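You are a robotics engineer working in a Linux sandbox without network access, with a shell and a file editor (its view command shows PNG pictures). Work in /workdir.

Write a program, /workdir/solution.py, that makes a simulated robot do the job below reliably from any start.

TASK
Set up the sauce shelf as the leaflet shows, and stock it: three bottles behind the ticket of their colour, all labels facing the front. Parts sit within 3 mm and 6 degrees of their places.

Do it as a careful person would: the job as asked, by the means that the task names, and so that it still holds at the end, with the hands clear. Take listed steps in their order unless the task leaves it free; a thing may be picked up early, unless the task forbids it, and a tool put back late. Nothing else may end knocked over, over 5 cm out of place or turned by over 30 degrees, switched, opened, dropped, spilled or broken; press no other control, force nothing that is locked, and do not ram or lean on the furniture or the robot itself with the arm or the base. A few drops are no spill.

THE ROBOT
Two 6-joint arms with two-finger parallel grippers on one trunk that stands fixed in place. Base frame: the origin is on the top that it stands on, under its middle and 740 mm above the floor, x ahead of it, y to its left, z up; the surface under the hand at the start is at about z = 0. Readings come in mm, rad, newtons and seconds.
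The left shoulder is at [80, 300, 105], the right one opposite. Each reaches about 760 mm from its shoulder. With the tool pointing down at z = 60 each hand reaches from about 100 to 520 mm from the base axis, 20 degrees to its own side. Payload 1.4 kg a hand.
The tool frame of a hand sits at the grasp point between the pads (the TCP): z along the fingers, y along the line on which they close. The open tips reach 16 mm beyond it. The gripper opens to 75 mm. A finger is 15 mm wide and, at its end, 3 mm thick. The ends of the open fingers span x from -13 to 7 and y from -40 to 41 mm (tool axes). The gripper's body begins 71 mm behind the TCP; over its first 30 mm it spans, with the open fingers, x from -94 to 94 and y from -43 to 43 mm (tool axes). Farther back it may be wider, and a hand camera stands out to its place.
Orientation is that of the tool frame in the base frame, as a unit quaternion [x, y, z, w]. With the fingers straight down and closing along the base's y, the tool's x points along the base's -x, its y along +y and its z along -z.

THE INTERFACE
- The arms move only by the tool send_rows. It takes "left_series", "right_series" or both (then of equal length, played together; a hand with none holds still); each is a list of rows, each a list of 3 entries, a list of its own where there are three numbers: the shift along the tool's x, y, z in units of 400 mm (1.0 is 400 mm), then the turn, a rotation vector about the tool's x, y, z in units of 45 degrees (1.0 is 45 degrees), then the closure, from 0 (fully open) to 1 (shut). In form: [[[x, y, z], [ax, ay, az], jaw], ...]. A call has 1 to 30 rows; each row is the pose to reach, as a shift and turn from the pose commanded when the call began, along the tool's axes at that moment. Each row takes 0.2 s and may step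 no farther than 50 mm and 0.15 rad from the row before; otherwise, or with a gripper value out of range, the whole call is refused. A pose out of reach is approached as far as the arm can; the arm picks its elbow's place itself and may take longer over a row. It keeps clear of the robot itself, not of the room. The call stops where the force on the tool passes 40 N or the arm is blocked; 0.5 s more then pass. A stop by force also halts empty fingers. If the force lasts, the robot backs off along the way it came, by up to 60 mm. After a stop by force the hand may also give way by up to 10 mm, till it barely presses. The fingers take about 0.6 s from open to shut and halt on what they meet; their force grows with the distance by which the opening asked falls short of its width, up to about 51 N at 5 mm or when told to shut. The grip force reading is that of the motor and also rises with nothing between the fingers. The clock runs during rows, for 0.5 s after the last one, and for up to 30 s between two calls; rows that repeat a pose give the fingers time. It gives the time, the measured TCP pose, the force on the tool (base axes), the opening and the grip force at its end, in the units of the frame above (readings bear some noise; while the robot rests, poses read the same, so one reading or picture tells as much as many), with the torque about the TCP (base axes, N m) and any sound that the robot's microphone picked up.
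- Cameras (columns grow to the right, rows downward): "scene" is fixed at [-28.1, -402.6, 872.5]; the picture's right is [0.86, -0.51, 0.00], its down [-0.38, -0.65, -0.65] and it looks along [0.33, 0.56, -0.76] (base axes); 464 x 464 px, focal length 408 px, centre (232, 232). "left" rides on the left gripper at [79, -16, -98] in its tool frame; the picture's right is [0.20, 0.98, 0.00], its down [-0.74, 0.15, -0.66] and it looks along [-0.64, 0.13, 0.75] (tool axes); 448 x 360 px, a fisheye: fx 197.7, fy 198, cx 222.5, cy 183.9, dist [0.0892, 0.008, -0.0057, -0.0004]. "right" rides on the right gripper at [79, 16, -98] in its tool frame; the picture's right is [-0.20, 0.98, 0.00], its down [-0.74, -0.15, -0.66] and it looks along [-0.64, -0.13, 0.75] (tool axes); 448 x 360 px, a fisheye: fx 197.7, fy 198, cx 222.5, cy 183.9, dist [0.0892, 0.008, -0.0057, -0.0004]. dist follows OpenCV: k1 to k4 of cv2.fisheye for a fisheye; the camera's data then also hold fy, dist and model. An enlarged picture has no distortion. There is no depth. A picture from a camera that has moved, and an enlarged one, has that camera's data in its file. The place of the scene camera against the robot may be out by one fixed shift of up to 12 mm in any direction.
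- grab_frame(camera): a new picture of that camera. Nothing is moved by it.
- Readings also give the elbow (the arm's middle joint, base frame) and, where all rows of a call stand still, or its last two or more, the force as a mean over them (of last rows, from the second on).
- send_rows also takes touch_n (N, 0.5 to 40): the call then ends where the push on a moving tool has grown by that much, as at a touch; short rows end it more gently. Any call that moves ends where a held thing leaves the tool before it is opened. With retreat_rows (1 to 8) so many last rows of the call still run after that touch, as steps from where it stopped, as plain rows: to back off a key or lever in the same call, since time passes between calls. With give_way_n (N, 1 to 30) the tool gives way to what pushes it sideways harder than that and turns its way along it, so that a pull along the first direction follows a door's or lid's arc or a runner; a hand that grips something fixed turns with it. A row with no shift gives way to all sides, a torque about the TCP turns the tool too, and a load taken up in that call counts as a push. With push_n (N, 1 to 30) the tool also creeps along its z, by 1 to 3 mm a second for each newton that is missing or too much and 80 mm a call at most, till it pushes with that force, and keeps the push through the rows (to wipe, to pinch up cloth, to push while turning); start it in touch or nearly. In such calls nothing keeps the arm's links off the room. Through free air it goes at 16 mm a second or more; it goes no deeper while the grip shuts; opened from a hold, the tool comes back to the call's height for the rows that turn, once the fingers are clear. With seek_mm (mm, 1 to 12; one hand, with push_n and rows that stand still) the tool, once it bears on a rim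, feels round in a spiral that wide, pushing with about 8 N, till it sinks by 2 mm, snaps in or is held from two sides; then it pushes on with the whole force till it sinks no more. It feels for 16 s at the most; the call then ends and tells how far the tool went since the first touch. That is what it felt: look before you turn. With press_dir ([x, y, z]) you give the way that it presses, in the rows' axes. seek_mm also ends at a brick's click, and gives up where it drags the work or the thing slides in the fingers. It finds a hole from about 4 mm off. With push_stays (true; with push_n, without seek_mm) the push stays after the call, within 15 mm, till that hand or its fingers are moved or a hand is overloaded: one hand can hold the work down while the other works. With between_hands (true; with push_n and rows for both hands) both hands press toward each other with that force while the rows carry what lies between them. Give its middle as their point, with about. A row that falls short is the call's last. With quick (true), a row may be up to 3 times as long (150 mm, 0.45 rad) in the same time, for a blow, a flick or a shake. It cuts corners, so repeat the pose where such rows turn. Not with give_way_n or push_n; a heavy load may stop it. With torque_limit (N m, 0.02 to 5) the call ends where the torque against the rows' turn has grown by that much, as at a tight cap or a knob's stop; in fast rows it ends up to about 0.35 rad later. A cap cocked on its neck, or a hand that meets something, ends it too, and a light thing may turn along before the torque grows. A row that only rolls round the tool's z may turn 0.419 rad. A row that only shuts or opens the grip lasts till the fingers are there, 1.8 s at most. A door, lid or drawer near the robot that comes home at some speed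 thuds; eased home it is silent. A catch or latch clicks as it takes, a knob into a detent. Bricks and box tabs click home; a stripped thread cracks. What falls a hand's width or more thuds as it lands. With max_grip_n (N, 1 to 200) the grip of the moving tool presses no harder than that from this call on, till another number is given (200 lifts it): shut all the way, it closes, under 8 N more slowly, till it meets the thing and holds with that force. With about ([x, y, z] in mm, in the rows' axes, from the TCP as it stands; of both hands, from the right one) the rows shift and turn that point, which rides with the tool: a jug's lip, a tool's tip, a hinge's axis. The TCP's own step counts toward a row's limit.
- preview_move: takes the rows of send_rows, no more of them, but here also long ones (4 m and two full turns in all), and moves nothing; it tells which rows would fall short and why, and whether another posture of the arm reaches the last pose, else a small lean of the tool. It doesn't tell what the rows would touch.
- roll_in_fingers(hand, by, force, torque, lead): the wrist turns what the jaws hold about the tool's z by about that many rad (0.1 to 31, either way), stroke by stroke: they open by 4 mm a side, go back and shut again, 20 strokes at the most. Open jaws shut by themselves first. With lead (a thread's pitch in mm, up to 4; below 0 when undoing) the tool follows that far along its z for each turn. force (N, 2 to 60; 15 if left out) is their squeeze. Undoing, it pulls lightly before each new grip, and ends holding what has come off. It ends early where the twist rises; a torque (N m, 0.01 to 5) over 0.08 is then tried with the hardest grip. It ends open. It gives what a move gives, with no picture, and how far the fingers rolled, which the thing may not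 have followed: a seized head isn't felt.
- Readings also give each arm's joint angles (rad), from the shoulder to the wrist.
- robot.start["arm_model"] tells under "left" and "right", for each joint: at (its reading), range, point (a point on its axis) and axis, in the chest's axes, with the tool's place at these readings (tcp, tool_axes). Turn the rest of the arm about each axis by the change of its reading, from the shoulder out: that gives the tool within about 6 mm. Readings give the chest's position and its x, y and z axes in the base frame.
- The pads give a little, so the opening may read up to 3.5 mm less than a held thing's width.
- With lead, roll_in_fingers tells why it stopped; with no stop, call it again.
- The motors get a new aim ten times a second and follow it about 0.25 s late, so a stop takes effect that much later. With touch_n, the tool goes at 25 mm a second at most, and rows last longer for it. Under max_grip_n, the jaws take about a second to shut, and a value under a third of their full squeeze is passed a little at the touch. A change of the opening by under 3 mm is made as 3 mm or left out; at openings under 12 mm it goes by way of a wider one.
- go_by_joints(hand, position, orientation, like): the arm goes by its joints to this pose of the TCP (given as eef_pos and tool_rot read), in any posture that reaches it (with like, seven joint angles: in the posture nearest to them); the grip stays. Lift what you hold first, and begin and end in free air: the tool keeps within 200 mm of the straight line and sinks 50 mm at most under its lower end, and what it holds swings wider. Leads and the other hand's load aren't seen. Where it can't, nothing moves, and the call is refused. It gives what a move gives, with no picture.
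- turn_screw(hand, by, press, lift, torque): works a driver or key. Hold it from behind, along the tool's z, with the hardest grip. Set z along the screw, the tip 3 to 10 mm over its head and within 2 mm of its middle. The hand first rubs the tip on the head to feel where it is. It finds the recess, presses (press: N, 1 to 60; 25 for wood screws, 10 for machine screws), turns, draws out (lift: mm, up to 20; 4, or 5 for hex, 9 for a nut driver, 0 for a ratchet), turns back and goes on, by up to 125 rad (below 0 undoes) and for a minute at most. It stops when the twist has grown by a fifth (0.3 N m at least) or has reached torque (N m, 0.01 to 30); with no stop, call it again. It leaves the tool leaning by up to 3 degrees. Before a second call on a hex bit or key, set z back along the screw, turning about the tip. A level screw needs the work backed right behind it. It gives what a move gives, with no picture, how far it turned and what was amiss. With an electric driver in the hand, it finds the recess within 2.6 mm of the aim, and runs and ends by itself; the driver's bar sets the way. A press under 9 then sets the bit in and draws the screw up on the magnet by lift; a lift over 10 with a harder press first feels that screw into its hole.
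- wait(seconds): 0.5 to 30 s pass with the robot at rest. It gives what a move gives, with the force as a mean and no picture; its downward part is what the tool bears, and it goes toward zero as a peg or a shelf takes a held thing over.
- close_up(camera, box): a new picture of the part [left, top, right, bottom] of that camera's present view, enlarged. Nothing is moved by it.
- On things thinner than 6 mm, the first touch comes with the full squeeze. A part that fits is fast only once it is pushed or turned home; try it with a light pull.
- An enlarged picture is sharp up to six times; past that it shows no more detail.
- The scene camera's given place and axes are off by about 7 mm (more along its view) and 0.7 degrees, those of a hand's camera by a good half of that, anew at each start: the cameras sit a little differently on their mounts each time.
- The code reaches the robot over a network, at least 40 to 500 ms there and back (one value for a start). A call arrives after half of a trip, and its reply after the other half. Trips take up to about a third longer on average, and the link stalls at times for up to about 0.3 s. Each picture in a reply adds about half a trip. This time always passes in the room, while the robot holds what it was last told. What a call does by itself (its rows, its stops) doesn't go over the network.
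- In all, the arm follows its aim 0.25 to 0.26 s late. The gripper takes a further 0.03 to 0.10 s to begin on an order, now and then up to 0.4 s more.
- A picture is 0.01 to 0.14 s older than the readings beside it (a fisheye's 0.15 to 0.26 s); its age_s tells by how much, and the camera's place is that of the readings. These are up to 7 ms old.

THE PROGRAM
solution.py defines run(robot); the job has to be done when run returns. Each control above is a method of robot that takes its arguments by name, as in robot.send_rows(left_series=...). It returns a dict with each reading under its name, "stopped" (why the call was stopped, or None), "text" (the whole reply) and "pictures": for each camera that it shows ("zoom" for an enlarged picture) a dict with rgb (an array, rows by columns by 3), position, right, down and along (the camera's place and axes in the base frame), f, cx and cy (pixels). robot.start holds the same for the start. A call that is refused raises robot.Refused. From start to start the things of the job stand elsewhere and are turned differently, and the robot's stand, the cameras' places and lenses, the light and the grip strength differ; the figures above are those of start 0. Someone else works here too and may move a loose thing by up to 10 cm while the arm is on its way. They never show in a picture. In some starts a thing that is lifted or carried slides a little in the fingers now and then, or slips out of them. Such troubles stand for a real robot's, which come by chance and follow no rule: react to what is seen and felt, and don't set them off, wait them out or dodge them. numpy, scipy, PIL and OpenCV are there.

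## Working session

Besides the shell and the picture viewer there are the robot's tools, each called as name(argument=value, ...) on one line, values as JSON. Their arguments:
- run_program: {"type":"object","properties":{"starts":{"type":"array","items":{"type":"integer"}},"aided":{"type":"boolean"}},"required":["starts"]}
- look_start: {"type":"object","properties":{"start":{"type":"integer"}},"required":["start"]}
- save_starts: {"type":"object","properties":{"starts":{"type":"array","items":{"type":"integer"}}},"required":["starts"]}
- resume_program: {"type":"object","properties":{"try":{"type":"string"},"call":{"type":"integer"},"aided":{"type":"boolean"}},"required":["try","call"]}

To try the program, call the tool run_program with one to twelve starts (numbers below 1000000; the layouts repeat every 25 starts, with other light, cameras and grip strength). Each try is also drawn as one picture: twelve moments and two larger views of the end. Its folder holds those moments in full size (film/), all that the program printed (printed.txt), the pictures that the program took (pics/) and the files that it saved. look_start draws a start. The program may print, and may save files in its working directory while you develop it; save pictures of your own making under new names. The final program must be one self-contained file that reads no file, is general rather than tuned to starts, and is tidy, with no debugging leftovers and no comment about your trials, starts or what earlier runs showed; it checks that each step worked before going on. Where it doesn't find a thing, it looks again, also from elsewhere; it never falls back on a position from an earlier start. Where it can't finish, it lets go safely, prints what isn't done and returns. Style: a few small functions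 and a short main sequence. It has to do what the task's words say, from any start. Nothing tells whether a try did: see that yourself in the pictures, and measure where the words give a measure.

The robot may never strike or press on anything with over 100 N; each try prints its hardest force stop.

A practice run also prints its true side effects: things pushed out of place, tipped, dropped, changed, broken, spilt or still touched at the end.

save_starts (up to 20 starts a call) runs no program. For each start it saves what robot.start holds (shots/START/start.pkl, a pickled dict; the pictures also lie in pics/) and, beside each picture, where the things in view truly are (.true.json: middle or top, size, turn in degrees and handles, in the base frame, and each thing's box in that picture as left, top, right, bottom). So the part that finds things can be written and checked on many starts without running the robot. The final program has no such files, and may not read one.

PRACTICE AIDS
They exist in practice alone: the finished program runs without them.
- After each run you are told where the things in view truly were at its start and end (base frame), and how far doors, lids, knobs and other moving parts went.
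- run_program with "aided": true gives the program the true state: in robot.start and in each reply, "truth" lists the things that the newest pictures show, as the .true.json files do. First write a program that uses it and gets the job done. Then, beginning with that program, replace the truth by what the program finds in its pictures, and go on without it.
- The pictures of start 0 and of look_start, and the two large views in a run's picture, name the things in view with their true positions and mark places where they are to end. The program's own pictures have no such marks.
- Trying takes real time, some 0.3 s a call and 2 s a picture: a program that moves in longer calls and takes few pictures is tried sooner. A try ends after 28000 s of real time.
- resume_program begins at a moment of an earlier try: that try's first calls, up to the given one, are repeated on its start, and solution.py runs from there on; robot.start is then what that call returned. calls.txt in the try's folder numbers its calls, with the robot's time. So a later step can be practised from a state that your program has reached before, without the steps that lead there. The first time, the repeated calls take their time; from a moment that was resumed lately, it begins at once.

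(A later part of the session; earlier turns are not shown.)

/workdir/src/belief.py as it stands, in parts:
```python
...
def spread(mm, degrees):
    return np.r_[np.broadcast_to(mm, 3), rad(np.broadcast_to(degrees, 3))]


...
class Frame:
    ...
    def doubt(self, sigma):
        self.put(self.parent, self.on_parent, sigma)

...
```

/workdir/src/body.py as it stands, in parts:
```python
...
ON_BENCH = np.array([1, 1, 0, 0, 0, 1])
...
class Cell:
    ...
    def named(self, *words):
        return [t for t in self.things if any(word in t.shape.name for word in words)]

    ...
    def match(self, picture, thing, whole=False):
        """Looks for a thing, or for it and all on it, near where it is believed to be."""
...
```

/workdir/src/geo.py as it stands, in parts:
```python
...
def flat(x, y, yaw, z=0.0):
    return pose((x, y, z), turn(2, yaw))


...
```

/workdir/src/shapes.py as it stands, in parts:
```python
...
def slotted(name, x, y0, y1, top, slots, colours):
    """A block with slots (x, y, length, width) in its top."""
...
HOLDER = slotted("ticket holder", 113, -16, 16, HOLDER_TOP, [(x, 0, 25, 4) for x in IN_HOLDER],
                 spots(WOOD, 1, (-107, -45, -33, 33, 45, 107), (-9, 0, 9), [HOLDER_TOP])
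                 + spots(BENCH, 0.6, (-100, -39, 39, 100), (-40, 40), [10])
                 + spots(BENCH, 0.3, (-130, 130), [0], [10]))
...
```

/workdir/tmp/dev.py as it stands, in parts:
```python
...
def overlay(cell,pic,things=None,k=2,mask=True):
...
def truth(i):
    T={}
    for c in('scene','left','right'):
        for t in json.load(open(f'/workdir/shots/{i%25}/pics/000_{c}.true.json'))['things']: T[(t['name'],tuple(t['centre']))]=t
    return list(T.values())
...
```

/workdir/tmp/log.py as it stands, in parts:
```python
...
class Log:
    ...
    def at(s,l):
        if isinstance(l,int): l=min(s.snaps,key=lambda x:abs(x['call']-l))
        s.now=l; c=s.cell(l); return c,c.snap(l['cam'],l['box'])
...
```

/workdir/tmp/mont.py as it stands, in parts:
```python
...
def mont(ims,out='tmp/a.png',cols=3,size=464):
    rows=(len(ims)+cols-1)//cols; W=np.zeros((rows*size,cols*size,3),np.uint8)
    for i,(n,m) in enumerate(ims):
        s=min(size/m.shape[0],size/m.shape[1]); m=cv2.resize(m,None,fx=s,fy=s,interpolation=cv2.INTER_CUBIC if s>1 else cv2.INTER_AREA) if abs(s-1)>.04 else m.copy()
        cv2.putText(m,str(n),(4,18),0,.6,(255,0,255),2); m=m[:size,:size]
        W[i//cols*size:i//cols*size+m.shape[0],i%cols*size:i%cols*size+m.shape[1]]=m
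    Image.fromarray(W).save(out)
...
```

```bash
cd /workdir && for r in runs/015_start2 runs/016_start{3,4,8,18,19}; do echo == $r; cat $r/say.txt | cut -c1-220 | tail -45; done | head -260
```

```text
== runs/015_start2
== runs/016_start3
[42 88s c5]    locate deck ok 247 0.99 [0.2 0.6 0.1] [ 0.1  0.1 -0.2]
[42 88s c5]    locate rack NO 58 0.86 [-0. -0. -0.] [-0. -0. -0.]
[44 93s c6]    locate deck ok 294 0.93 [-0.7 -1.1  0. ] [ 0.1 -0.   0.4]
[44 93s c6]    locate rack NO 112 0.83 [ 0.  0. -0.] [ 0. -0.  0.]
[48 105s c6]    locate deck ok 349 0.7 [ -3.5 -16.1  18.6] [-2.4  2.4  1.3]
[48 105s c6]    locate rack ok 701 0.72 [ 0.7 -0.4 -0.7] [-0.1  0.  -0.1]
[50 109s c6]    locate deck ok 287 0.83 [0.4 0.3 1.6] [-0.1  0.3 -0.2]
[50 109s c6]    locate rack ok 693 0.69 [ 1.  -0.3 -0.6] [-0.1 -0.  -0.1]
[52 112s c6]    locate deck ok 311 0.81 [-4.1  3.3  0.1] [ 0.1  0.1 -0.4]
[52 112s c6]    locate rack ok 676 0.68 [ 0.3  0.  -0. ] [ 0.   0.  -0.1]
[54 118s c6]    locate deck ok 321 0.82 [-0.2  2.9  1.5] [ 0.2  0.3 -0.1]
[54 118s c6]    locate rack ok 227 0.86 [-0.7  0.1 -1.1] [-0.2  0.1  0.1]
[56 122s c7]    locate deck ok 342 0.99 [-0.8  1.1 -1.4] [-0.  -0.  -0.2]
[56 122s c7]    locate rack ok 206 0.86 [ 0.1 -0.1 -0.5] [-0.1  0.  -0. ]
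[58 126s c7]    locate deck ok 294 0.96 [ 0.5 -1.8  0.7] [-0.2 -0.   0.1]
[58 126s c7]    locate rack ok 353 0.68 [ 0.2 -0.1 -0.1] [-0. -0. -0.]
[59 126s c7]    locate deck ok 288 0.95 [  7.7 -13.2   7.8] [-0.4 -0.3  0.3]
[61 134s c9]    locate ticket holder ok 313 0.72 [ 0.3 -2.3 -2.2] [-0.1  0.1  2.2]
[61 134s c9] leaflet [532.57 232.52] -87.0
[64 140s c9]    locate ticket holder ok 333 0.71 [ 0.2 -1.2 -0.6] [-0.1  0.2  0.4]
[76 176s c11] green [(0.63, array([455., -73.])), (0.62, array([380., 107.])), (0.52, array([299.,  26.])), (0.19, array([371.,  23.]))]
[76 176s c12] yellow [(0.62, array([380.,  26.])), (0.6, array([461., 107.])), (0.37, array([290., -58.])), (0.16, array([371., 104.]))]
[76 176s c13] black [(0.55, array([461.,  29.])), (0.51, array([374., -76.])), (0.4, array([203., 206.])), (0.36, array([  74., -196.]))]
[108 238s c14] END deck [376.1 270.4   0. ] -175.4
[108 238s c14] END rack [227.1 573.6   0. ] 28.7
[108 238s c14] END ticket holder [222.4 -12.8   0. ] 87.3
[108 238s c14] END divider [280.9 475.4  33. ] 28.7
[108 238s c14] END divider [264.5 505.2  33. ] 28.7
[108 238s c14] END divider [248.2 535.1  33. ] 28.7
[108 238s c14] END divider [231.9 564.9  33. ] 28.7
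[108 238s c14] END fence [215.3 595.1  33. ] 28.7
[108 238s c14] END header [195.6 631.1   5. ] 28.7
[108 238s c14] END board [174.5 669.7  33. ] 28.7
[108 238s c14] END ticket [218.7 -90.7  21. ] 87.3
[108 238s c14] END ticket [222.4 -12.8  21. ] 87.3
[108 238s c14] END ticket [226.1  65.1  21. ] 87.3
[108 238s c14] END green bottle [455.  -72.6   0. ] 0.0
[108 238s c14] END green bottle [380.  107.4   0. ] 0.0
[108 238s c14] END green bottle [299.   26.4   0. ] 0.0
[108 238s c14] END yellow bottle [380.   26.4   0. ] 0.0
[108 238s c14] END yellow bottle [461.  107.4   0. ] 0.0
[108 238s c14] END yellow bottle [290.  -57.6   0. ] 0.0
[108 238s c14] END black bottle [461.   29.4   0. ] 0.0
[108 238s c14] END black bottle [374.  -75.6   0. ] 0.0
[108 238s c14] END black bottle [203.  206.4   0. ] 0.0
== runs/016_start4
[42 82s c6]    locate deck ok 243 1.0 [ 1.2 -0.1  0.1] [ 0.  -0.1 -0. ]
[42 82s c6]    locate rack NO 44 1.0 [ 0. -0.  0.] [ 0. -0. -0.]
[44 87s c6]    locate deck ok 305 0.91 [-1.6  0.9  0.2] [ 0.1 -0.   0.4]
[44 87s c6]    locate rack ok 617 0.88 [-0.1  0.1  0.3] [ 0.  0. -0.]
[48 98s c6]    locate deck ok 339 0.8 [-14.8   3.8  20.2] [1.8 2.5 1.2]
[48 98s c6]    locate rack ok 348 0.63 [ 0.5 -0.  -0.2] [-0.  -0.  -0.1]
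[50 102s c6]    locate deck ok 300 0.93 [-0.5 -0.1 -0.7] [-0.4  0.3 -0.1]
[50 102s c6]    locate rack ok 477 0.76 [ 0.4 -0.1 -0.4] [-0.1 -0.  -0.1]
[52 105s c6]    locate deck ok 291 0.99 [-2.2 -1.5  3. ] [ 0.2  0.4 -0.2]
[52 105s c6]    locate rack ok 344 0.79 [ 0.5 -0.2 -0.8] [-0.2  0.  -0.1]
[55 112s c7]    locate deck ok 230 0.97 [ 4.4  1.8 -1.6] [-0.2 -0.3 -0.2]
[55 112s c7]    locate rack ok 235 0.83 [-0.4 -0.1 -0.2] [-0.  -0.   0.1]
[57 115s c7]    locate deck ok 226 1.0 [-0.1 -0.  -1.4] [-0.1 -0.1  0. ]
[57 115s c7]    locate rack NO 134 0.82 [0. 0. 0.] [0. 0. 0.]
[59 119s c7]    locate deck ok 340 0.86 [-2.3 -2.4  0.3] [-0.   0.1  0.3]
[59 119s c7]    locate rack ok 636 0.72 [ 0.1 -0.1  0.1] [-0.  0. -0.]
[60 119s c7]    locate deck ok 268 0.89 [ 1.2 -5.8 16.4] [0.4 0.4 0.4]
[65 134s c9]    locate ticket holder ok 270 0.96 [ 0.4  0.3 -0.1] [ 0.2 -0.  -1.7]
[65 134s c9] leaflet [524.3  317.76] -93.0
[68 138s c9]    locate ticket holder ok 332 0.82 [ 0.8 -0.9  0.8] [-0.   0.1 -0. ]
[80 175s c10] green [(0.64, array([380.,  10.])), (0.6, array([302., -68.])), (0.55, array([ 551., -128.])), (0.19, array([374., -77.]))]
[80 175s c11] yellow [(0.63, array([380., -71.])), (0.63, array([464.,  16.])), (0.45, array([ 293., -170.])), (0.21, array([ 548., -128.]))]
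[80 175s c12] black [(0.51, array([533.,  28.])), (0.43, array([ 455., -176.])), (0.38, array([302.,  22.])), (0.21, array([ 44., 205.]))]
[109 226s c14] END deck [355.7 199.7   0. ] -80.2
[109 226s c14] END rack [337. 484.   0.] 6.3
[109 226s c14] END ticket holder [131.2  29.    0. ] 83.4
[109 226s c14] END divider [349.3 372.6  33. ] 6.3
[109 226s c14] END divider [345.6 406.4  33. ] 6.3
[109 226s c14] END divider [341.9 440.2  33. ] 6.3
[109 226s c14] END divider [338.1 474.   33. ] 6.3
[109 226s c14] END fence [334.4 508.3  33. ] 6.3
[109 226s c14] END header [329.9 549.1   5. ] 6.3
[109 226s c14] END board [325.1 592.8  33. ] 6.3
[109 226s c14] END ticket [122.2 -48.5  21. ] 83.4
[109 226s c14] END ticket [131.2  29.   21. ] 83.4
[109 226s c14] END ticket [140.2 106.5  21. ] 83.4
[109 226s c14] END green bottle [380.    9.7   0. ] 0.0
[109 226s c14] END green bottle [302.  -68.3   0. ] 0.0
[109 226s c14] END green bottle [ 551.  -128.3    0. ] 0.0
[109 226s c14] END yellow bottle [380.  -71.3   0. ] 0.0
[109 226s c14] END yellow bottle [464.   15.7   0. ] 0.0
[109 226s c14] END yellow bottle [ 293.  -170.3    0. ] 0.0
[109 226s c14] END black bottle [533.   27.7   0. ] 0.0
[109 226s c14] END black bottle [ 455.  -176.3    0. ] 0.0
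[109 226s c14] END black bottle [302.   21.7   0. ] 0.0
== runs/016_start8
[42 85s c6]    locate deck ok 271 1.0 [0.7 1.1 1.2] [ 0.3 -0.1 -0.2]
[42 85s c6]    locate rack NO 0 0.0 [ 0. -0. -0.] [-0. -0. -0.]
[44 90s c6]    locate deck ok 296 1.0 [-0.3  0.9  0.8] [ 0.2 -0.1  0.3]
[44 90s c6]    locate rack ok 539 0.89 [-1.   0.8  0.4] [0.  0.1 0.2]
[48 101s c6]    locate deck ok 309 0.91 [-8.1 -8.6 10.6] [-1.7  1.5 -0.7]
[48 101s c6]    locate rack ok 370 0.74 [ 0.5 -0.1 -0.4] [-0.  -0.1 -0.1]
[50 105s c6]    locate deck ok 262 1.0 [-0.2  6.1 -0. ] [ 0.1  0.5 -0.5]
[50 105s c6]    locate rack ok 662 0.81 [ 0.3 -0.2 -0.3] [-0.  -0.1 -0. ]
[52 109s c7]    locate deck ok 278 0.99 [0.7 2.9 1.6] [ 0.1  0.2 -0.4]
[52 109s c7]    locate rack ok 283 0.9 [ 0.5 -0.1 -0.7] [-0.1 -0.1 -0.1]
[55 117s c7]    locate deck ok 293 0.99 [1.6 4.5 0.6] [-0.  -0.  -0.3]
[55 117s c7]    locate rack NO 111 0.83 [-0.  0. -0.] [-0.  0.  0.]
[57 120s c7]    locate deck ok 278 1.0 [-1.  -1.9 -0.5] [-0.1 -0.   0.2]
[57 120s c7]    locate rack ok 326 0.88 [-0.4 -0.1 -0. ] [-0. -0.  0.]
[59 125s c7]    locate deck ok 294 0.92 [ 1.1 -1.4  0. ] [ 0.1 -0.1  0.3]
[59 125s c7]    locate rack ok 261 0.72 [-0.3 -0.2 -0.1] [-0.  0.  0.]
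[60 125s c7]    locate deck ok 313 0.86 [ 5.4 -3.4 -3.7] [ 0.  -0.3  0.1]
[62 130s c9]    locate ticket holder ok 324 0.76 [-1.9 -2.2 -0.8] [0.2 0.2 2.2]
[62 130s c9] leaflet [541.15 272.2 ] -93.0
[65 134s c9]    locate ticket holder ok 330 0.66 [0.3 1.6 0.4] [ 0.1 -0.1  0.1]
[78 176s c11] green [(0.63, array([380.,   4.])), (0.54, array([302., -74.])), (0.44, array([ 506., -179.])), (0.17, array([ 350., -329.]))]
[78 176s c12] yellow [(0.55, array([380., -74.])), (0.46, array([533.,  16.])), (0.36, array([ 284., -176.])), (0.2, array([374.,   4.]))]
[78 176s c13] black [(0.41, array([521., -71.])), (0.41, array([ 416., -155.])), (0.39, array([299.,  13.])), (0.24, array([ 518., -221.]))]
[109 238s c14] END deck [360.8 196.5   0. ] -100.2
[109 238s c14] END rack [312.1 504.1   0. ] -3.8
[109 238s c14] END ticket holder [185.8 -33.5   0. ] 77.2
[109 238s c14] END divider [304.7 392.3  33. ] -3.8
[109 238s c14] END divider [306.9 426.2  33. ] -3.8
[109 238s c14] END divider [309.2 460.2  33. ] -3.8
[109 238s c14] END divider [311.4 494.1  33. ] -3.8
[109 238s c14] END fence [313.7 528.5  33. ] -3.8
[109 238s c14] END header [316.4 569.4   5. ] -3.8
[109 238s c14] END board [319.3 613.3  33. ] -3.8
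[109 238s c14] END ticket [ 168.6 -109.5   21. ] 77.2
[109 238s c14] END ticket [185.8 -33.5  21. ] 77.2
[109 238s c14] END ticket [203.1  42.6  21. ] 77.2
[109 238s c14] END green bottle [380.    3.5   0. ] 0.0
[109 238s c14] END green bottle [302.  -74.5   0. ] 0.0
[109 238s c14] END green bottle [ 506.  -179.5    0. ] 0.0
[109 238s c14] END yellow bottle [380.  -74.5   0. ] 0.0
[109 238s c14] END yellow bottle [533.   15.5   0. ] 0.0
[109 238s c14] END yellow bottle [ 284.  -176.5    0. ] 0.0
[109 238s c14] END black bottle [521.  -71.5   0. ] 0.0
[109 238s c14] END black bottle [ 416.  -155.5    0. ] 0.0
[109 238s c14] END black bottle [299.   12.5   0. ] 0.0
== runs/016_start18
[41 68s c6]    locate deck ok 264 1.0 [ 1.1 -2.8 -0.1] [-0.4 -0.2 -0.2]
[41 68s c6]    locate rack NO 97 0.88 [-0.  0. -0.] [-0.  0. -0.]
[43 74s c6]    locate deck ok 186 0.98 [0.2 1.4 0.5] [ 0.1 -0.3  0.2]
[43 74s c6]    locate rack NO 57 0.97 [ 0.  0. -0.] [-0. -0.  0.]
[47 84s c6]    locate deck ok 344 0.93 [ 0.9 -9.8 -5. ] [-4.3  1.8 -0.6]
[47 84s c6]    locate rack ok 689 0.87 [0.1 0.1 0.3] [ 0.1 -0.   0. ]
[49 89s c7]    locate deck ok 247 0.96 [-0.9  4.6 -0.2] [-0.   0.5 -0.1]
[49 89s c7]    locate rack ok 707 0.77 [ 0.4  0.  -0.7] [-0.  -0.2 -0. ]
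[51 92s c7]    locate deck ok 326 0.94 [ 2.7  1.4 -0.9] [-0.2 -0.4 -0.4]
[51 92s c7]    locate rack ok 376 0.89 [ 0.6  0.3 -0.6] [-0.  -0.1 -0.1]
[54 98s c7]    locate deck ok 322 0.91 [ 3.2  0.5 -1. ] [-0.3 -0.2 -0.2]
[54 98s c7]    locate rack ok 265 0.87 [-0.6 -0.5 -0.2] [-0.  -0.1  0.1]
[56 102s c7]    locate deck ok 279 1.0 [-0.2 -1.9 -0.9] [-0.3 -0.1 -0. ]
[56 102s c7]    locate rack ok 423 0.88 [0.4 0.2 0.7] [ 0.1  0.1 -0.1]
[58 106s c7]    locate deck ok 219 1.0 [-0.8 -1.9  0.1] [-0.  -0.   0.3]
[58 106s c7]    locate rack ok 603 0.85 [ 0.4  0.2 -0.4] [-0.  -0.1 -0.1]
[59 106s c7]    locate deck ok 196 0.89 [ 1.6 -2.6  3.9] [ 0.4  0.2 -0.1]
[64 120s c9]    locate ticket holder ok 210 0.87 [-5.5  2.2  0.5] [ 0.2  0.2 -3.1]
[64 120s c9] leaflet [546.78 139.05] -90.0
[67 124s c9]    locate ticket holder ok 331 0.64 [-4.5  1.6  3.3] [0.2 0.6 0.2]
[76 141s c11] green [(0.67, array([380.,   9.])), (0.59, array([299., -72.])), (0.55, array([ 521., -153.])), (0.23, array([ 383., -348.]))]
[76 141s c12] yellow [(0.64, array([380., -72.])), (0.62, array([464.,   9.])), (0.57, array([ 293., -168.])), (0.21, array([290., -72.]))]
[76 141s c12] black [(0.54, array([ 413., -189.])), (0.48, array([ 455., -117.])), (0.44, array([293.,   9.])), (0.37, array([  71., -126.]))]
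[107 189s c14] END deck [378.4 196.3   0. ] -84.7
[107 189s c14] END rack [311.  516.2   0. ] -24.9
[107 189s c14] END ticket holder [147.8  17.4   0. ] 92.1
[107 189s c14] END divider [263.8 414.6  33. ] -24.9
[107 189s c14] END divider [278.1 445.4  33. ] -24.9
[107 189s c14] END divider [292.4 476.3  33. ] -24.9
[107 189s c14] END divider [306.8 507.1  33. ] -24.9
[107 189s c14] END fence [321.3 538.4  33. ] -24.9
[107 189s c14] END header [338.6 575.6   5. ] -24.9
[107 189s c14] END board [357.1 615.5  33. ] -24.9
[107 189s c14] END ticket [150.7 -60.6  21. ] 92.1
[107 189s c14] END ticket [147.8  17.4  21. ] 92.1
[107 189s c14] END ticket [144.9  95.3  21. ] 92.1
[107 189s c14] END green bottle [380.    9.3   0. ] 0.0
[107 189s c14] END green bottle [299.  -71.7   0. ] 0.0
[107 189s c14] END green bottle [ 521.  -152.7    0. ] 0.0
[107 189s c14] END yellow bottle [380.  -71.7   0. ] 0.0
[107 189s c14] END yellow bottle [464.    9.3   0. ] 0.0
[107 189s c14] END yellow bottle [ 293.  -167.7    0. ] 0.0
[107 189s c14] END black bottle [ 413.  -188.7    0. ] 0.0
[107 189s c14] END black bottle [ 455.  -116.7    0. ] 0.0
[107 189s c14] END black bottle [293.    9.3   0. ] 0.0
== runs/016_start19
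[41 77s c6]    locate deck ok 248 1.0 [ 1.4  0.1 -0.2] [ 0.1 -0.3 -0.2]
[41 77s c6]    locate rack NO 21 0.99 [-0.  0.  0.] [-0. -0.  0.]
[43 81s c6]    locate deck ok 256 0.98 [-0.7  1.9  0.9] [ 0.3 -0.1  0.3]
[43 81s c6]    locate rack NO 0 0.0 [ 0.  0. -0.] [-0. -0. -0.]
[47 93s c6]    locate deck ok 289 0.94 [-15.3  -7.3  14.6] [-1.   3.2 -3.6]
[47 93s c6]    locate rack ok 661 0.77 [ 0.8  0.4 -0.3] [ 0.  -0.1 -0.1]
[49 96s c7]    locate deck ok 273 1.0 [-1.9  0.3  2.1] [-0.2  0.2  0. ]
[49 96s c7]    locate rack ok 652 0.76 [ 0.4  0.  -1. ] [-0.1 -0.2 -0.1]
[51 99s c7]    locate deck ok 287 0.99 [-0.9  0.6  2.9] [ 0.1  0.2 -0.1]
[51 99s c7]    locate rack ok 413 0.88 [ 0.3 -0.  -0.5] [-0.1 -0.1 -0. ]
[54 107s c7]    locate deck ok 349 0.91 [ 6.1  3.6 -1.8] [-0.1 -0.3 -0.5]
[54 107s c7]    locate rack ok 269 0.85 [-0.4 -0.2 -0.1] [-0.  -0.   0.1]
[56 110s c7]    locate deck ok 283 1.0 [-0.1 -0.5 -1.6] [-0.1 -0.2 -0.1]
[56 110s c7]    locate rack NO 12 1.0 [ 0.  0. -0.] [-0.  0.  0.]
[58 115s c7]    locate deck ok 335 0.96 [ 0.7 -1.1 -0.6] [ 0.1 -0.2  0.3]
[58 115s c7]    locate rack ok 395 0.81 [ 0.2 -0.  -0.2] [-0. -0. -0.]
[59 115s c7]    locate deck ok 144 0.68 [-1.1 13.4 15. ] [ 0.7  0.6 -0.6]
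[61 121s c9]    locate ticket holder ok 311 0.78 [-2.9  4.8 -1.4] [0.2 0.  3.1]
[61 121s c9] leaflet [540.62 151.22] -87.0
[65 128s c9]    locate ticket holder ok 313 0.86 [-1.3  2.4  1. ] [0.2 0.2 0. ]
[76 156s c11] green [(0.63, array([380.,   1.])), (0.52, array([302., -77.])), (0.51, array([ 488., -194.])), (0.2, array([ 353., -371.]))]
[76 156s c12] yellow [(0.62, array([467.,  13.])), (0.6, array([380., -80.])), (0.43, array([ 302., -158.])), (0.18, array([371.,   1.]))]
[76 156s c12] black [(0.53, array([ 509., -110.])), (0.45, array([167., 109.])), (0.42, array([ 413., -194.])), (0.33, array([  38., -200.]))]
[110 226s c14] END deck [389.9 188.3   0. ] -89.6
[110 226s c14] END rack [278.7 488.5   0. ] -9.6
[110 226s c14] END ticket holder [ 194.2 -101.1    0. ] -86.9
[110 226s c14] END divider [260.  378.1  33. ] -9.6
[110 226s c14] END divider [265.7 411.6  33. ] -9.6
[110 226s c14] END divider [271.4 445.2  33. ] -9.6
[110 226s c14] END divider [277.1 478.7  33. ] -9.6
[110 226s c14] END fence [282.9 512.7  33. ] -9.6
[110 226s c14] END header [289.7 553.1   5. ] -9.6
[110 226s c14] END board [297.1 596.5  33. ] -9.6
[110 226s c14] END ticket [190.  -23.2  21. ] -86.9
[110 226s c14] END ticket [ 194.2 -101.1   21. ] -86.9
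[110 226s c14] END ticket [ 198.4 -179.    21. ] -86.9
[110 226s c14] END green bottle [380.    1.3   0. ] 0.0
[110 226s c14] END green bottle [302.  -76.7   0. ] 0.0
[110 226s c14] END green bottle [ 488.  -193.7    0. ] 0.0
[110 226s c14] END yellow bottle [467.   13.3   0. ] 0.0
[110 226s c14] END yellow bottle [380.  -79.7   0. ] 0.0
[110 226s c14] END yellow bottle [ 302.  -157.7    0. ] 0.0
[110 226s c14] END black bottle [ 509.  -109.7    0. ] 0.0
[110 226s c14] END black bottle [167.  109.3   0. ] 0.0
[110 226s c14] END black bottle [ 413.  -193.7    0. ] 0.0cat: runs/015_start2/say.txt: No such file or directory
```

```bash
cd /workdir && python tmp/log.py 016_start3 60-78 4 448 && cp tmp/a.png tmp/b.png && python tmp/log.py 016_start3 78-110 5 360 
```

```text
(no output)
```

View /workdir/tmp/b.png

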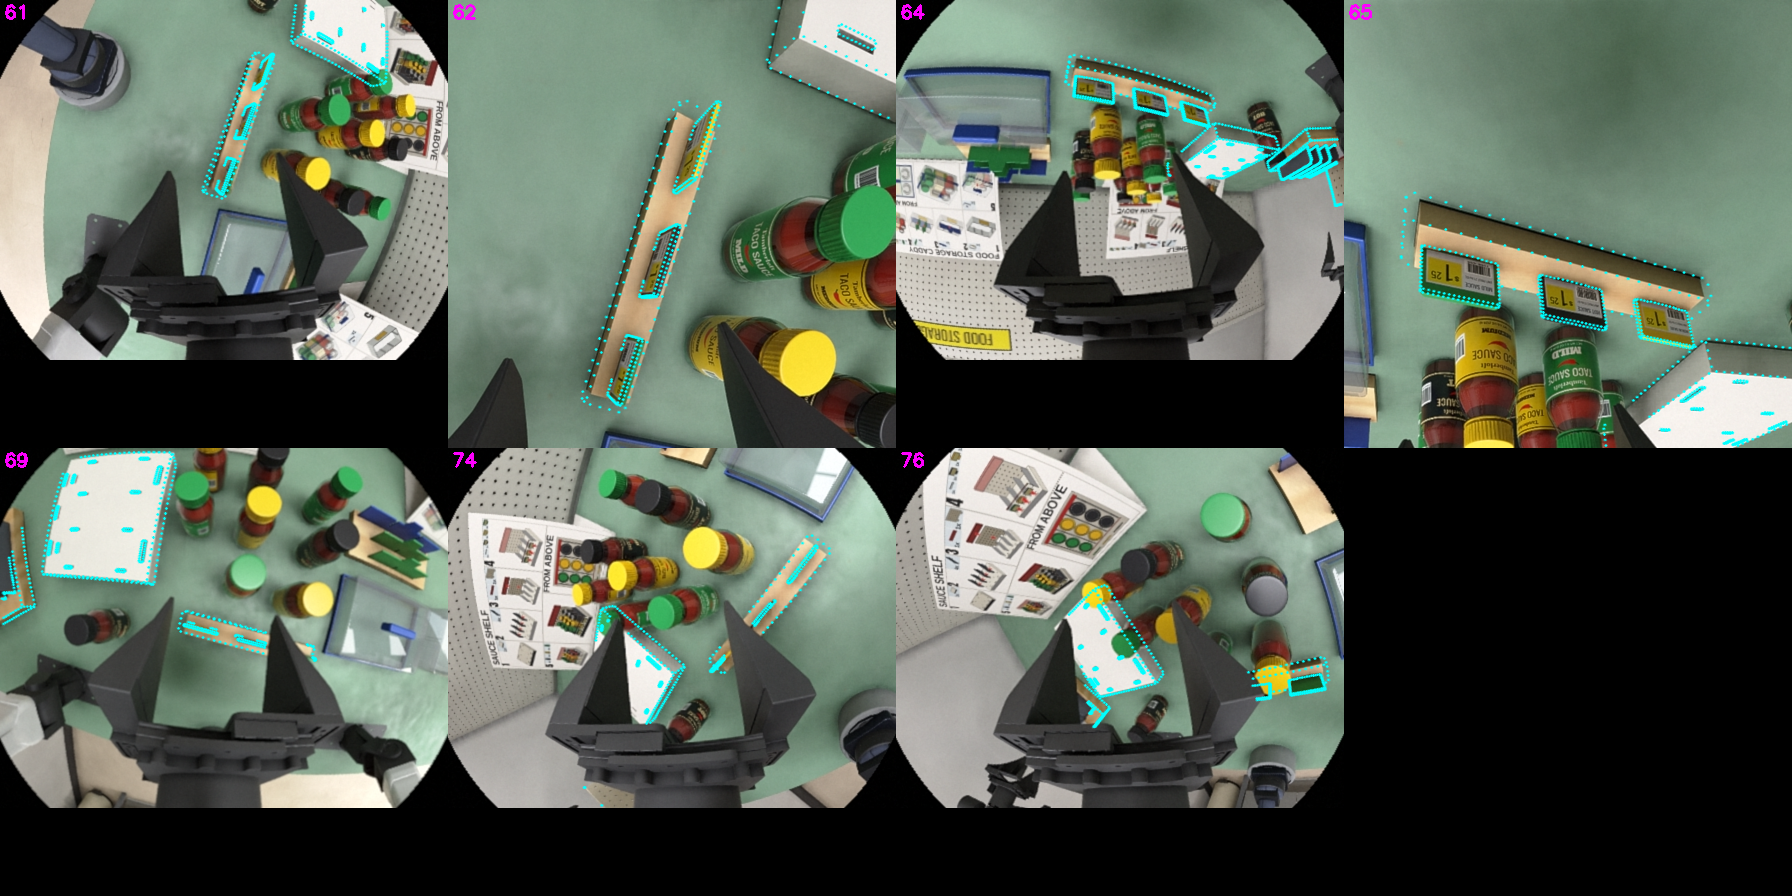

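View /workdir/tmp/a.png

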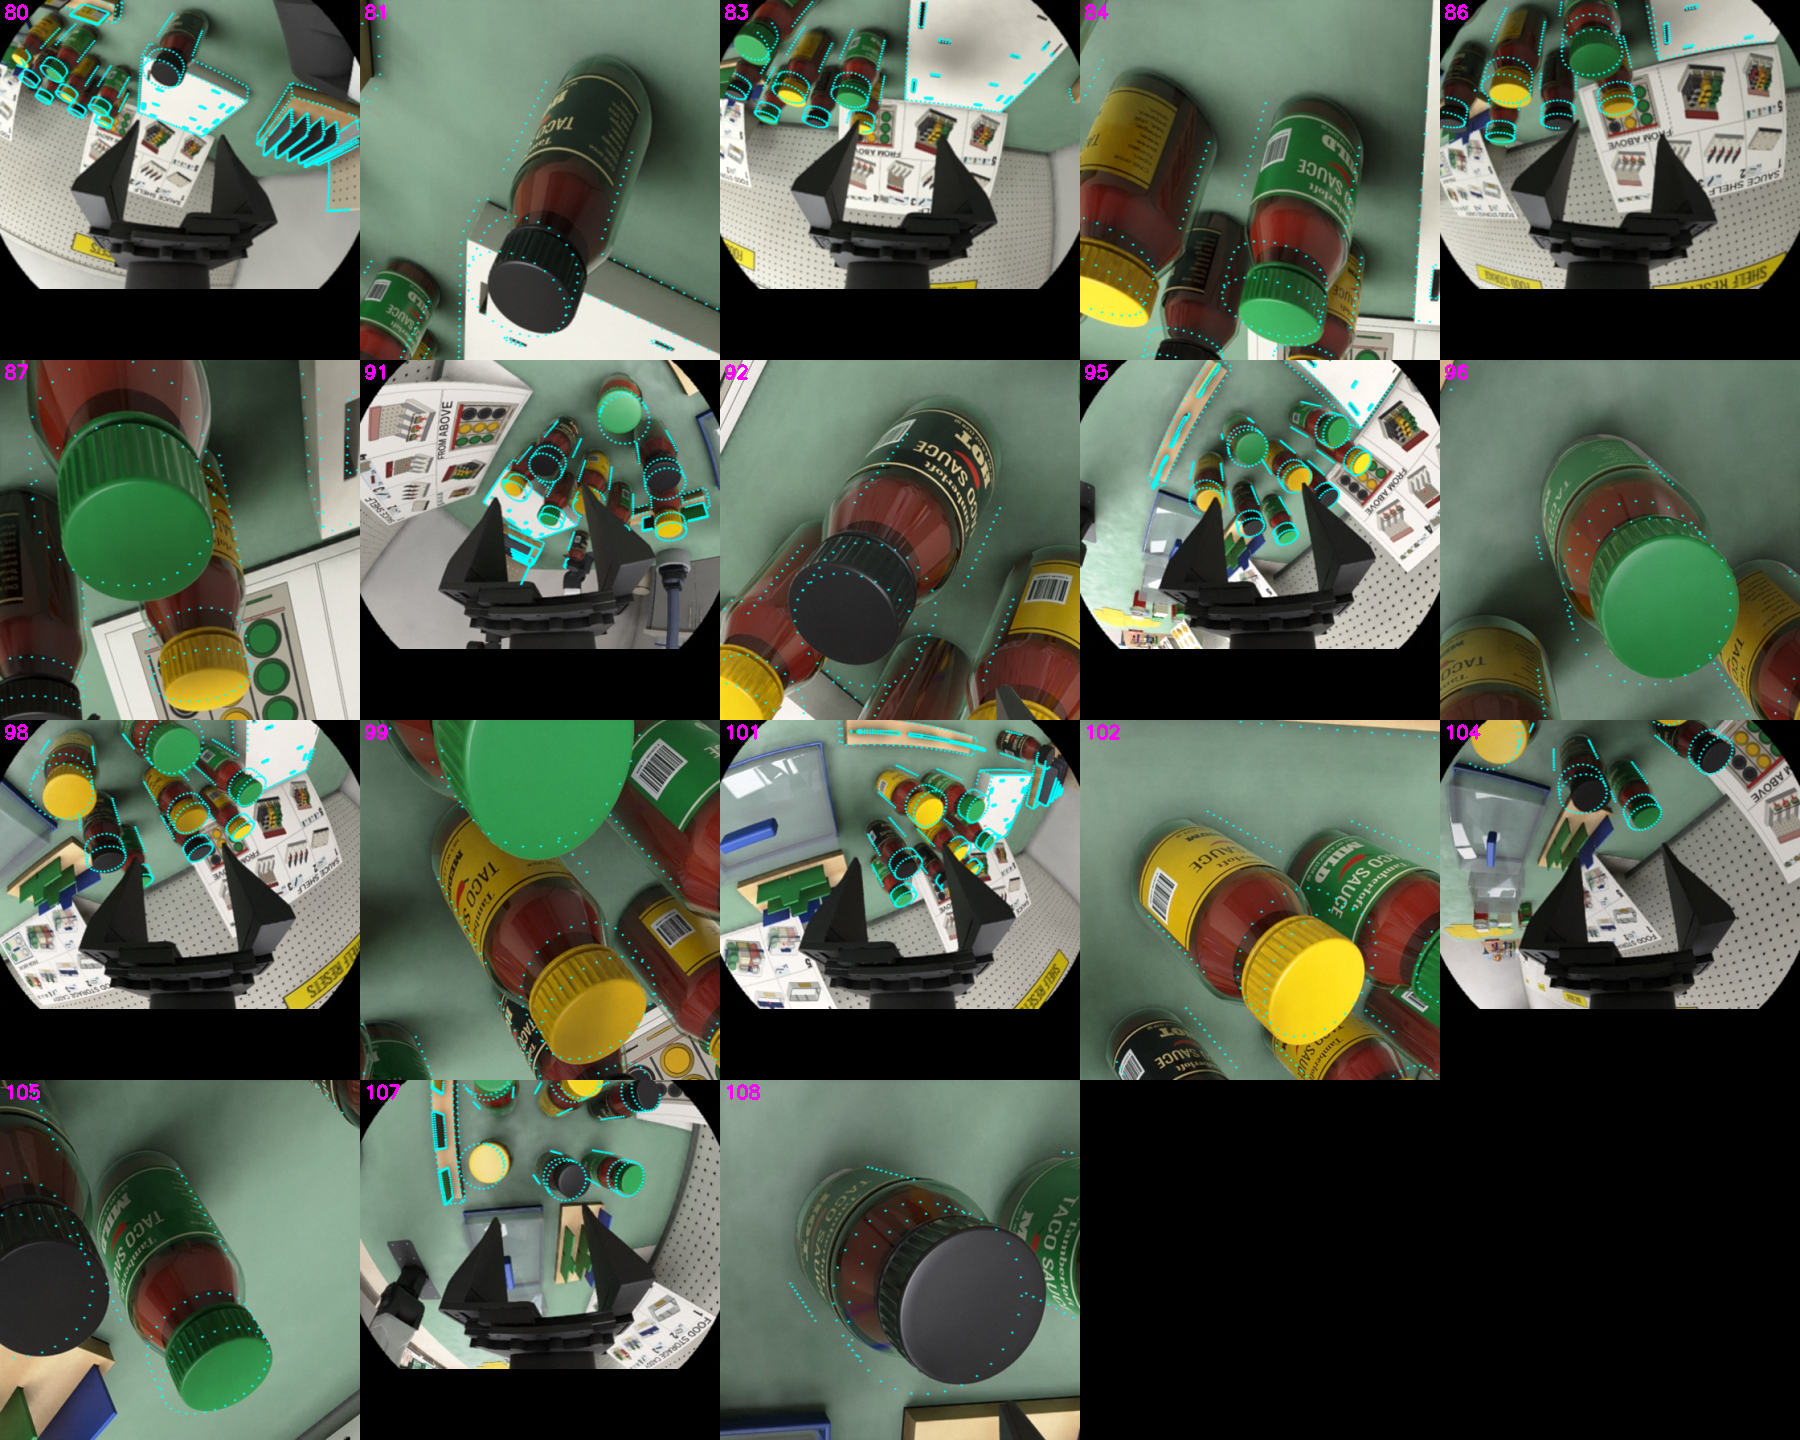

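```bash
cd /workdir && cat > tmp/h1.py <<'E'
from log import *
import shapes
runs=['015_start2']+[f'016_start{i}' for i in (3,4,8,18,19)]
ims=[]
for r in runs:
    try: G=Log(r)
    except Exception as e: print(r,e); continue
    Z=[l for l in G.snaps if l['box'] is not None][:2]
    for l in Z:
        c,p=G.at(l); ims.append((r[4:],overlay(c,p,k=1,mask=False)))
mont(ims,'/workdir/tmp/a.png',cols=4,size=448)
E
cd tmp && python h1.py; cat mont.py
```

```text
import sys,pickle,numpy as np,cv2
from PIL import Image
def mont(ims,out='tmp/a.png',cols=3,size=464):
    rows=(len(ims)+cols-1)//cols; W=np.zeros((rows*size,cols*size,3),np.uint8)
    for i,(n,m) in enumerate(ims):
        s=min(size/m.shape[0],size/m.shape[1]); m=cv2.resize(m,None,fx=s,fy=s,interpolation=cv2.INTER_CUBIC if s>1 else cv2.INTER_AREA) if abs(s-1)>.04 else m.copy()
        cv2.putText(m,str(n),(4,18),0,.6,(255,0,255),2); m=m[:size,:size]
        W[i//cols*size:i//cols*size+m.shape[0],i%cols*size:i%cols*size+m.shape[1]]=m
    Image.fromarray(W).save(out)
if __name__=='__main__':
    L=[l for l in pickle.load(open(sys.argv[1]+'/log.pkl','rb')) if l['tag']=='pic']
    print([l['name'] for l in L])
    mont([(l['name'],l['pic']['rgb']) for l in L if any(k in l['name'] for k in sys.argv[2:])])
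```

View /workdir/tmp/a.png

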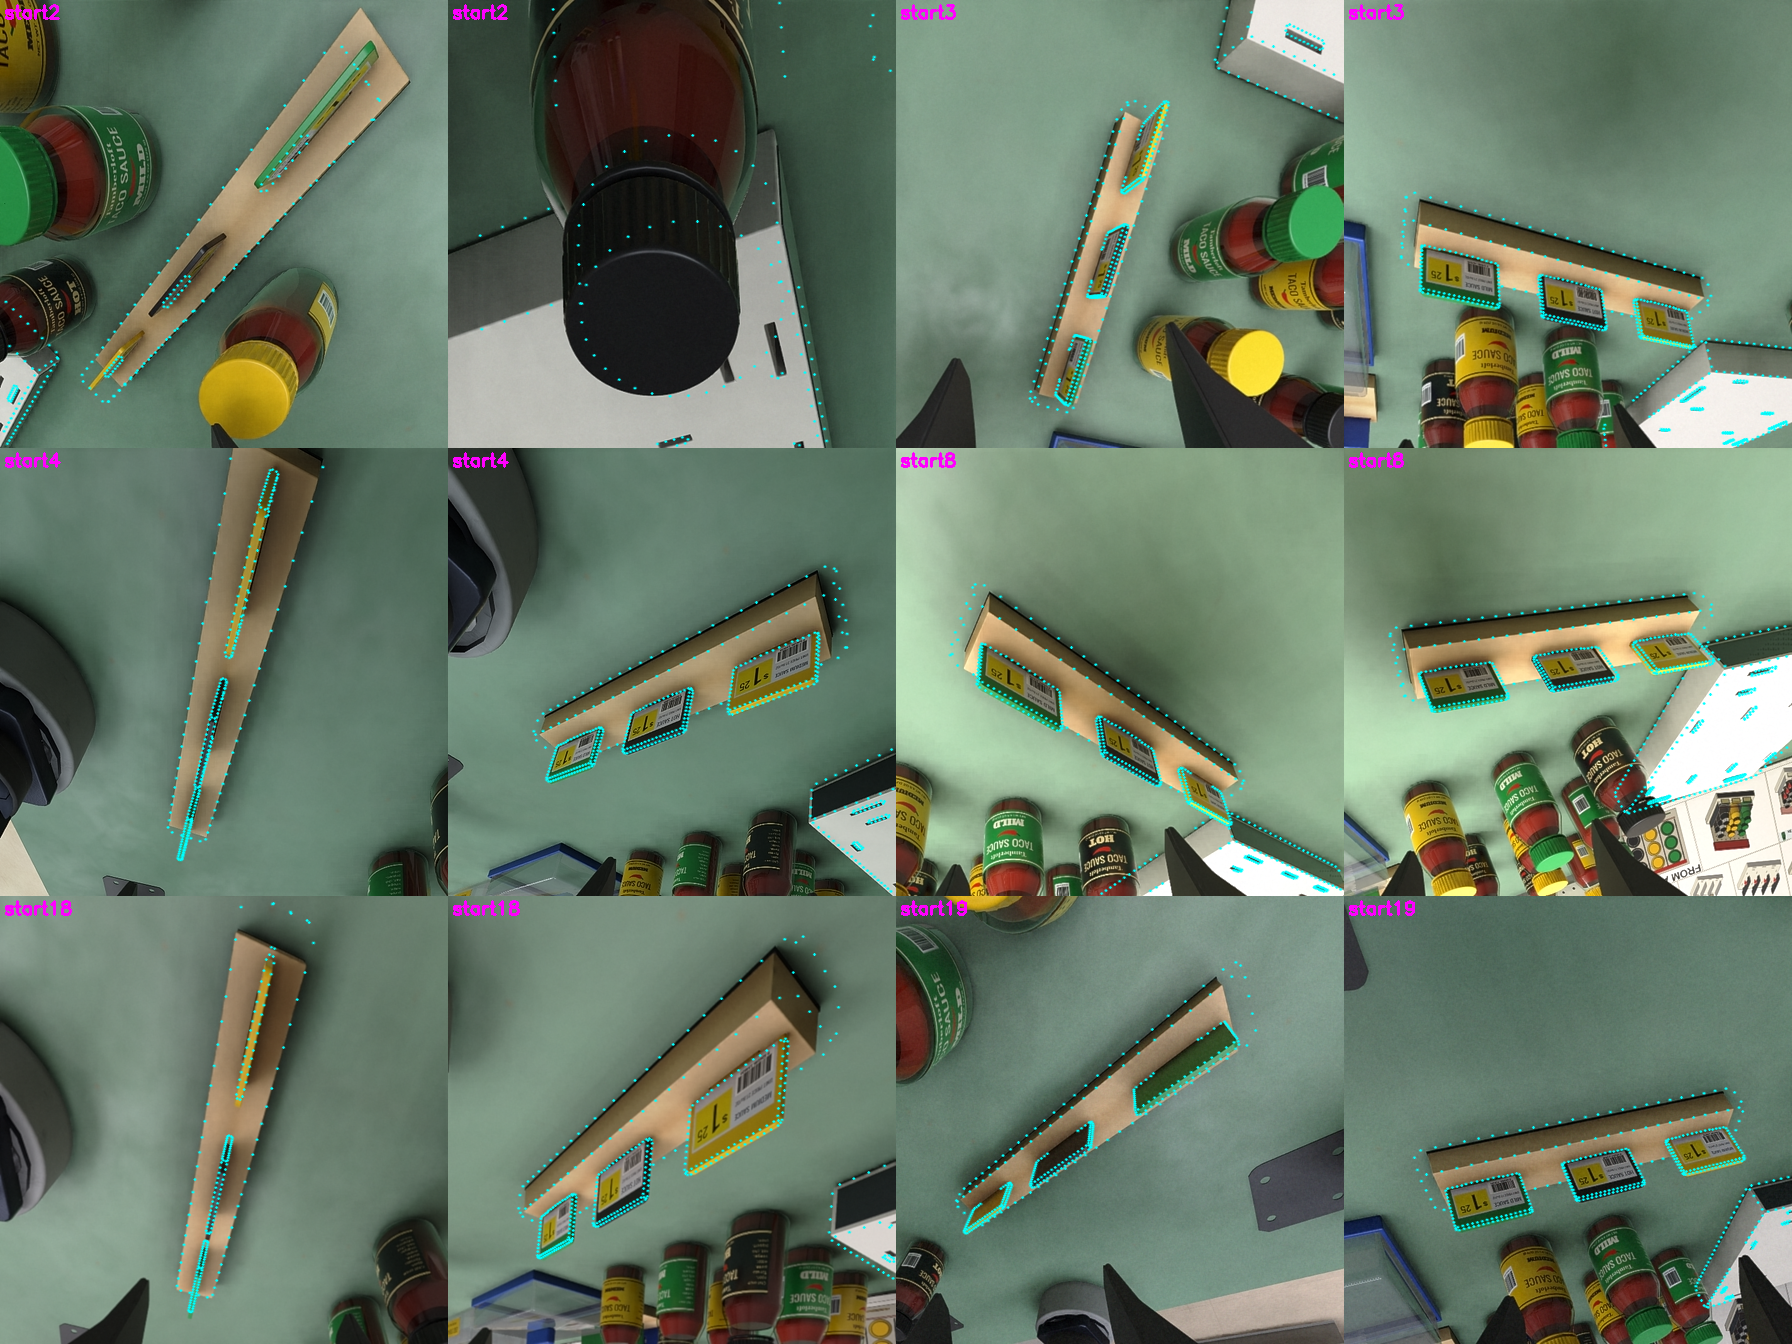

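```bash
cd /workdir && cat > tmp/h2.py <<'E'
from log import *
runs=[f'016_start{i}' for i in (3,4,8,18,19)]
D=[]
for r in runs:
    G=Log(r)
    for l in [l for l in G.snaps if l['box'] is not None][:2]: D.append(G.at(l))
def score(x,y,top,sp=78):
    S=[]
    for c,p in D:
        c.holder.shape=slotted("ticket holder",x,-y,y,top,[(s*sp,0,25,4) for s in(-1,0,1)],HOLDER.spots)
        for t,s in zip(c.named('ticket')[1:],(-1,0,1)): t.local=flat(s*sp,0,0,top)
        c.holder.doubt(ON_BENCH*spread(2,1)); c.rng=np.random.default_rng(0)
        S.append(c.match(p,c.holder,whole=True).share)
    return np.mean(S),np.round(S,2)
for x in(104,105,106,107,108): print(x,score(x,15,21))
for y in(13,14,15,16): print('y',y,score(106,y,21))
for z in(19,20,21,22,23): print('z',z,score(106,15,z))
for sp in(77,78,79): print('sp',sp,score(106,15,21,sp))
E
cd tmp && python h2.py
```

```text
104 (np.float64(0.7377470659250875), array([0.82, 0.71, 0.72, 0.78, 0.82, 0.65, 0.68, 0.62, 0.87, 0.7 ]))
105 (np.float64(0.7473151856903295), array([0.83, 0.73, 0.72, 0.8 , 0.83, 0.64, 0.71, 0.62, 0.89, 0.71]))
106 (np.float64(0.7458013586441774), array([0.85, 0.73, 0.73, 0.79, 0.83, 0.66, 0.7 , 0.57, 0.87, 0.73]))
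107 (np.float64(0.7259860244269548), array([0.82, 0.7 , 0.71, 0.77, 0.81, 0.66, 0.71, 0.51, 0.86, 0.7 ]))
108 (np.float64(0.7281169955975895), array([0.8 , 0.7 , 0.71, 0.79, 0.81, 0.66, 0.72, 0.54, 0.86, 0.7 ]))
y 13 (np.float64(0.6649950186485362), array([0.56, 0.62, 0.73, 0.67, 0.74, 0.54, 0.7 , 0.66, 0.8 , 0.65]))
y 14 (np.float64(0.6862027163179898), array([0.57, 0.76, 0.73, 0.7 , 0.73, 0.63, 0.7 , 0.44, 0.86, 0.75]))
y 15 (np.float64(0.7458013586441774), array([0.85, 0.73, 0.73, 0.79, 0.83, 0.66, 0.7 , 0.57, 0.87, 0.73]))
y 16 (np.float64(0.7873100847068075), array([0.89, 0.72, 0.96, 0.77, 0.79, 0.63, 0.92, 0.55, 0.93, 0.71]))
z 19 (np.float64(0.742517387505495), array([0.59, 0.84, 0.7 , 0.78, 0.75, 0.73, 0.71, 0.71, 0.79, 0.83]))
z 20 (np.float64(0.7637846593471628), array([0.83, 0.76, 0.74, 0.71, 0.84, 0.68, 0.71, 0.69, 0.83, 0.85]))
z 21 (np.float64(0.7458013586441774), array([0.85, 0.73, 0.73, 0.79, 0.83, 0.66, 0.7 , 0.57, 0.87, 0.73]))
z 22 (np.float64(0.7324245253824595), array([0.84, 0.78, 0.71, 0.78, 0.76, 0.64, 0.66, 0.54, 0.88, 0.74]))
z 23 (np.float64(0.7247960343830359), array([0.86, 0.75, 0.73, 0.77, 0.66, 0.54, 0.81, 0.54, 0.86, 0.74]))
sp 77 (np.float64(0.6855624523792904), array([0.78, 0.72, 0.7 , 0.65, 0.65, 0.69, 0.71, 0.55, 0.74, 0.67]))
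sp 78 (np.float64(0.7458013586441774), array([0.85, 0.73, 0.73, 0.79, 0.83, 0.66, 0.7 , 0.57, 0.87, 0.73]))
sp 79 (np.float64(0.7706039533122747), array([0.85, 0.79, 0.71, 0.79, 0.79, 0.67, 0.71, 0.68, 0.91, 0.79]))
```

```bash
cd /workdir && cat >> tmp/h2.py <<'E'
print()
import itertools
R=[(score(x,y,z,sp),(x,y,z,sp)) for x,y,z,sp in itertools.product((105,106),(16,17),(18,19,20),(78,78.5,79))]
for r in sorted(R,key=lambda r:-r[0][0])[:6]: print(r)
E
cd tmp && sed -i '/^for [xyzs][p ]* *in(/d' h2.py && python h2.py; python - <<'E'
import sys; sys.path.insert(0,'/workdir/tmp')
from dev import *
for st in (3,4,8):
    for t in truth(st):
        if 'ticket' in t['name'] or 'header' in t['name']: print(st,t['name'],t['centre'],t['size'],t['yaw'])
E
```

```text
((np.float64(0.8724550375270264), array([0.89, 0.93, 0.95, 0.89, 0.8 , 0.68, 0.81, 0.85, 0.98, 0.94])), (106, 16, 18, 79))
((np.float64(0.85917815712509), array([0.9 , 0.91, 0.93, 0.85, 0.81, 0.7 , 0.81, 0.81, 0.96, 0.91])), (105, 16, 18, 79))
((np.float64(0.8572375212872568), array([0.8 , 0.92, 0.95, 0.88, 0.8 , 0.63, 0.83, 0.84, 0.97, 0.94])), (106, 16, 19, 79))
((np.float64(0.8448073613413698), array([0.9 , 0.89, 0.93, 0.91, 0.74, 0.78, 0.7 , 0.74, 0.94, 0.92])), (106, 16, 18, 78.5))
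((np.float64(0.8402786598992241), array([0.61, 0.93, 0.96, 0.86, 0.82, 0.68, 0.82, 0.82, 0.97, 0.94])), (106, 16, 19, 78.5))
((np.float64(0.8378724079879989), array([0.77, 0.91, 0.94, 0.84, 0.77, 0.62, 0.82, 0.84, 0.96, 0.92])), (105, 16, 19, 79))
3 header sign [197.0, 631.0, 30.0] [204.0, 12.0, 50.0] 29.0
3 price ticket [219.0, -92.0, 30.0] [48.0, 3.0, 46.0] -92.0
3 price ticket [225.0, 64.0, 30.0] [48.0, 3.0, 46.0] -92.0
4 header sign [329.0, 549.0, 30.0] [204.0, 12.0, 50.0] 6.0
4 price ticket [122.0, -48.0, 30.0] [48.0, 3.0, 46.0] -96.0
4 price ticket [138.0, 107.0, 30.0] [48.0, 3.0, 46.0] -96.0
8 header sign [314.0, 571.0, 30.0] [204.0, 12.0, 50.0] -4.0
8 price ticket [169.0, -110.0, 30.0] [48.0, 3.0, 46.0] -103.0
8 price ticket [203.0, 42.0, 30.0] [48.0, 3.0, 46.0] -103.0
```

```bash
cd /workdir/tmp && sed -i 's/flat(s\*sp,0,0,top)/flat(s*sp,0,0,21)/; s/itertools.product(.*)\]/itertools.product((104,105,106),(15,16,17),(16,17,18,19),(78,))]/' h2.py && python h2.py
```

```text
((np.float64(0.8624203875121423), array([0.86, 0.86, 0.94, 0.92, 0.92, 0.77, 0.79, 0.8 , 0.91, 0.86])), (105, 16, 19, 78))
((np.float64(0.8566066178103767), array([0.85, 0.85, 0.94, 0.92, 0.91, 0.77, 0.83, 0.74, 0.89, 0.85])), (106, 16, 19, 78))
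((np.float64(0.8447103913442471), array([0.87, 0.83, 0.93, 0.89, 0.91, 0.76, 0.83, 0.7 , 0.86, 0.87])), (106, 16, 18, 78))
((np.float64(0.8423583232132117), array([0.87, 0.83, 0.95, 0.88, 0.91, 0.77, 0.8 , 0.69, 0.88, 0.85])), (105, 16, 18, 78))
((np.float64(0.8335523828569533), array([0.85, 0.84, 0.91, 0.89, 0.9 , 0.75, 0.8 , 0.67, 0.89, 0.83])), (104, 16, 19, 78))
((np.float64(0.8102434566986219), array([0.84, 0.81, 0.92, 0.74, 0.9 , 0.76, 0.81, 0.65, 0.86, 0.82])), (104, 16, 18, 78))
```

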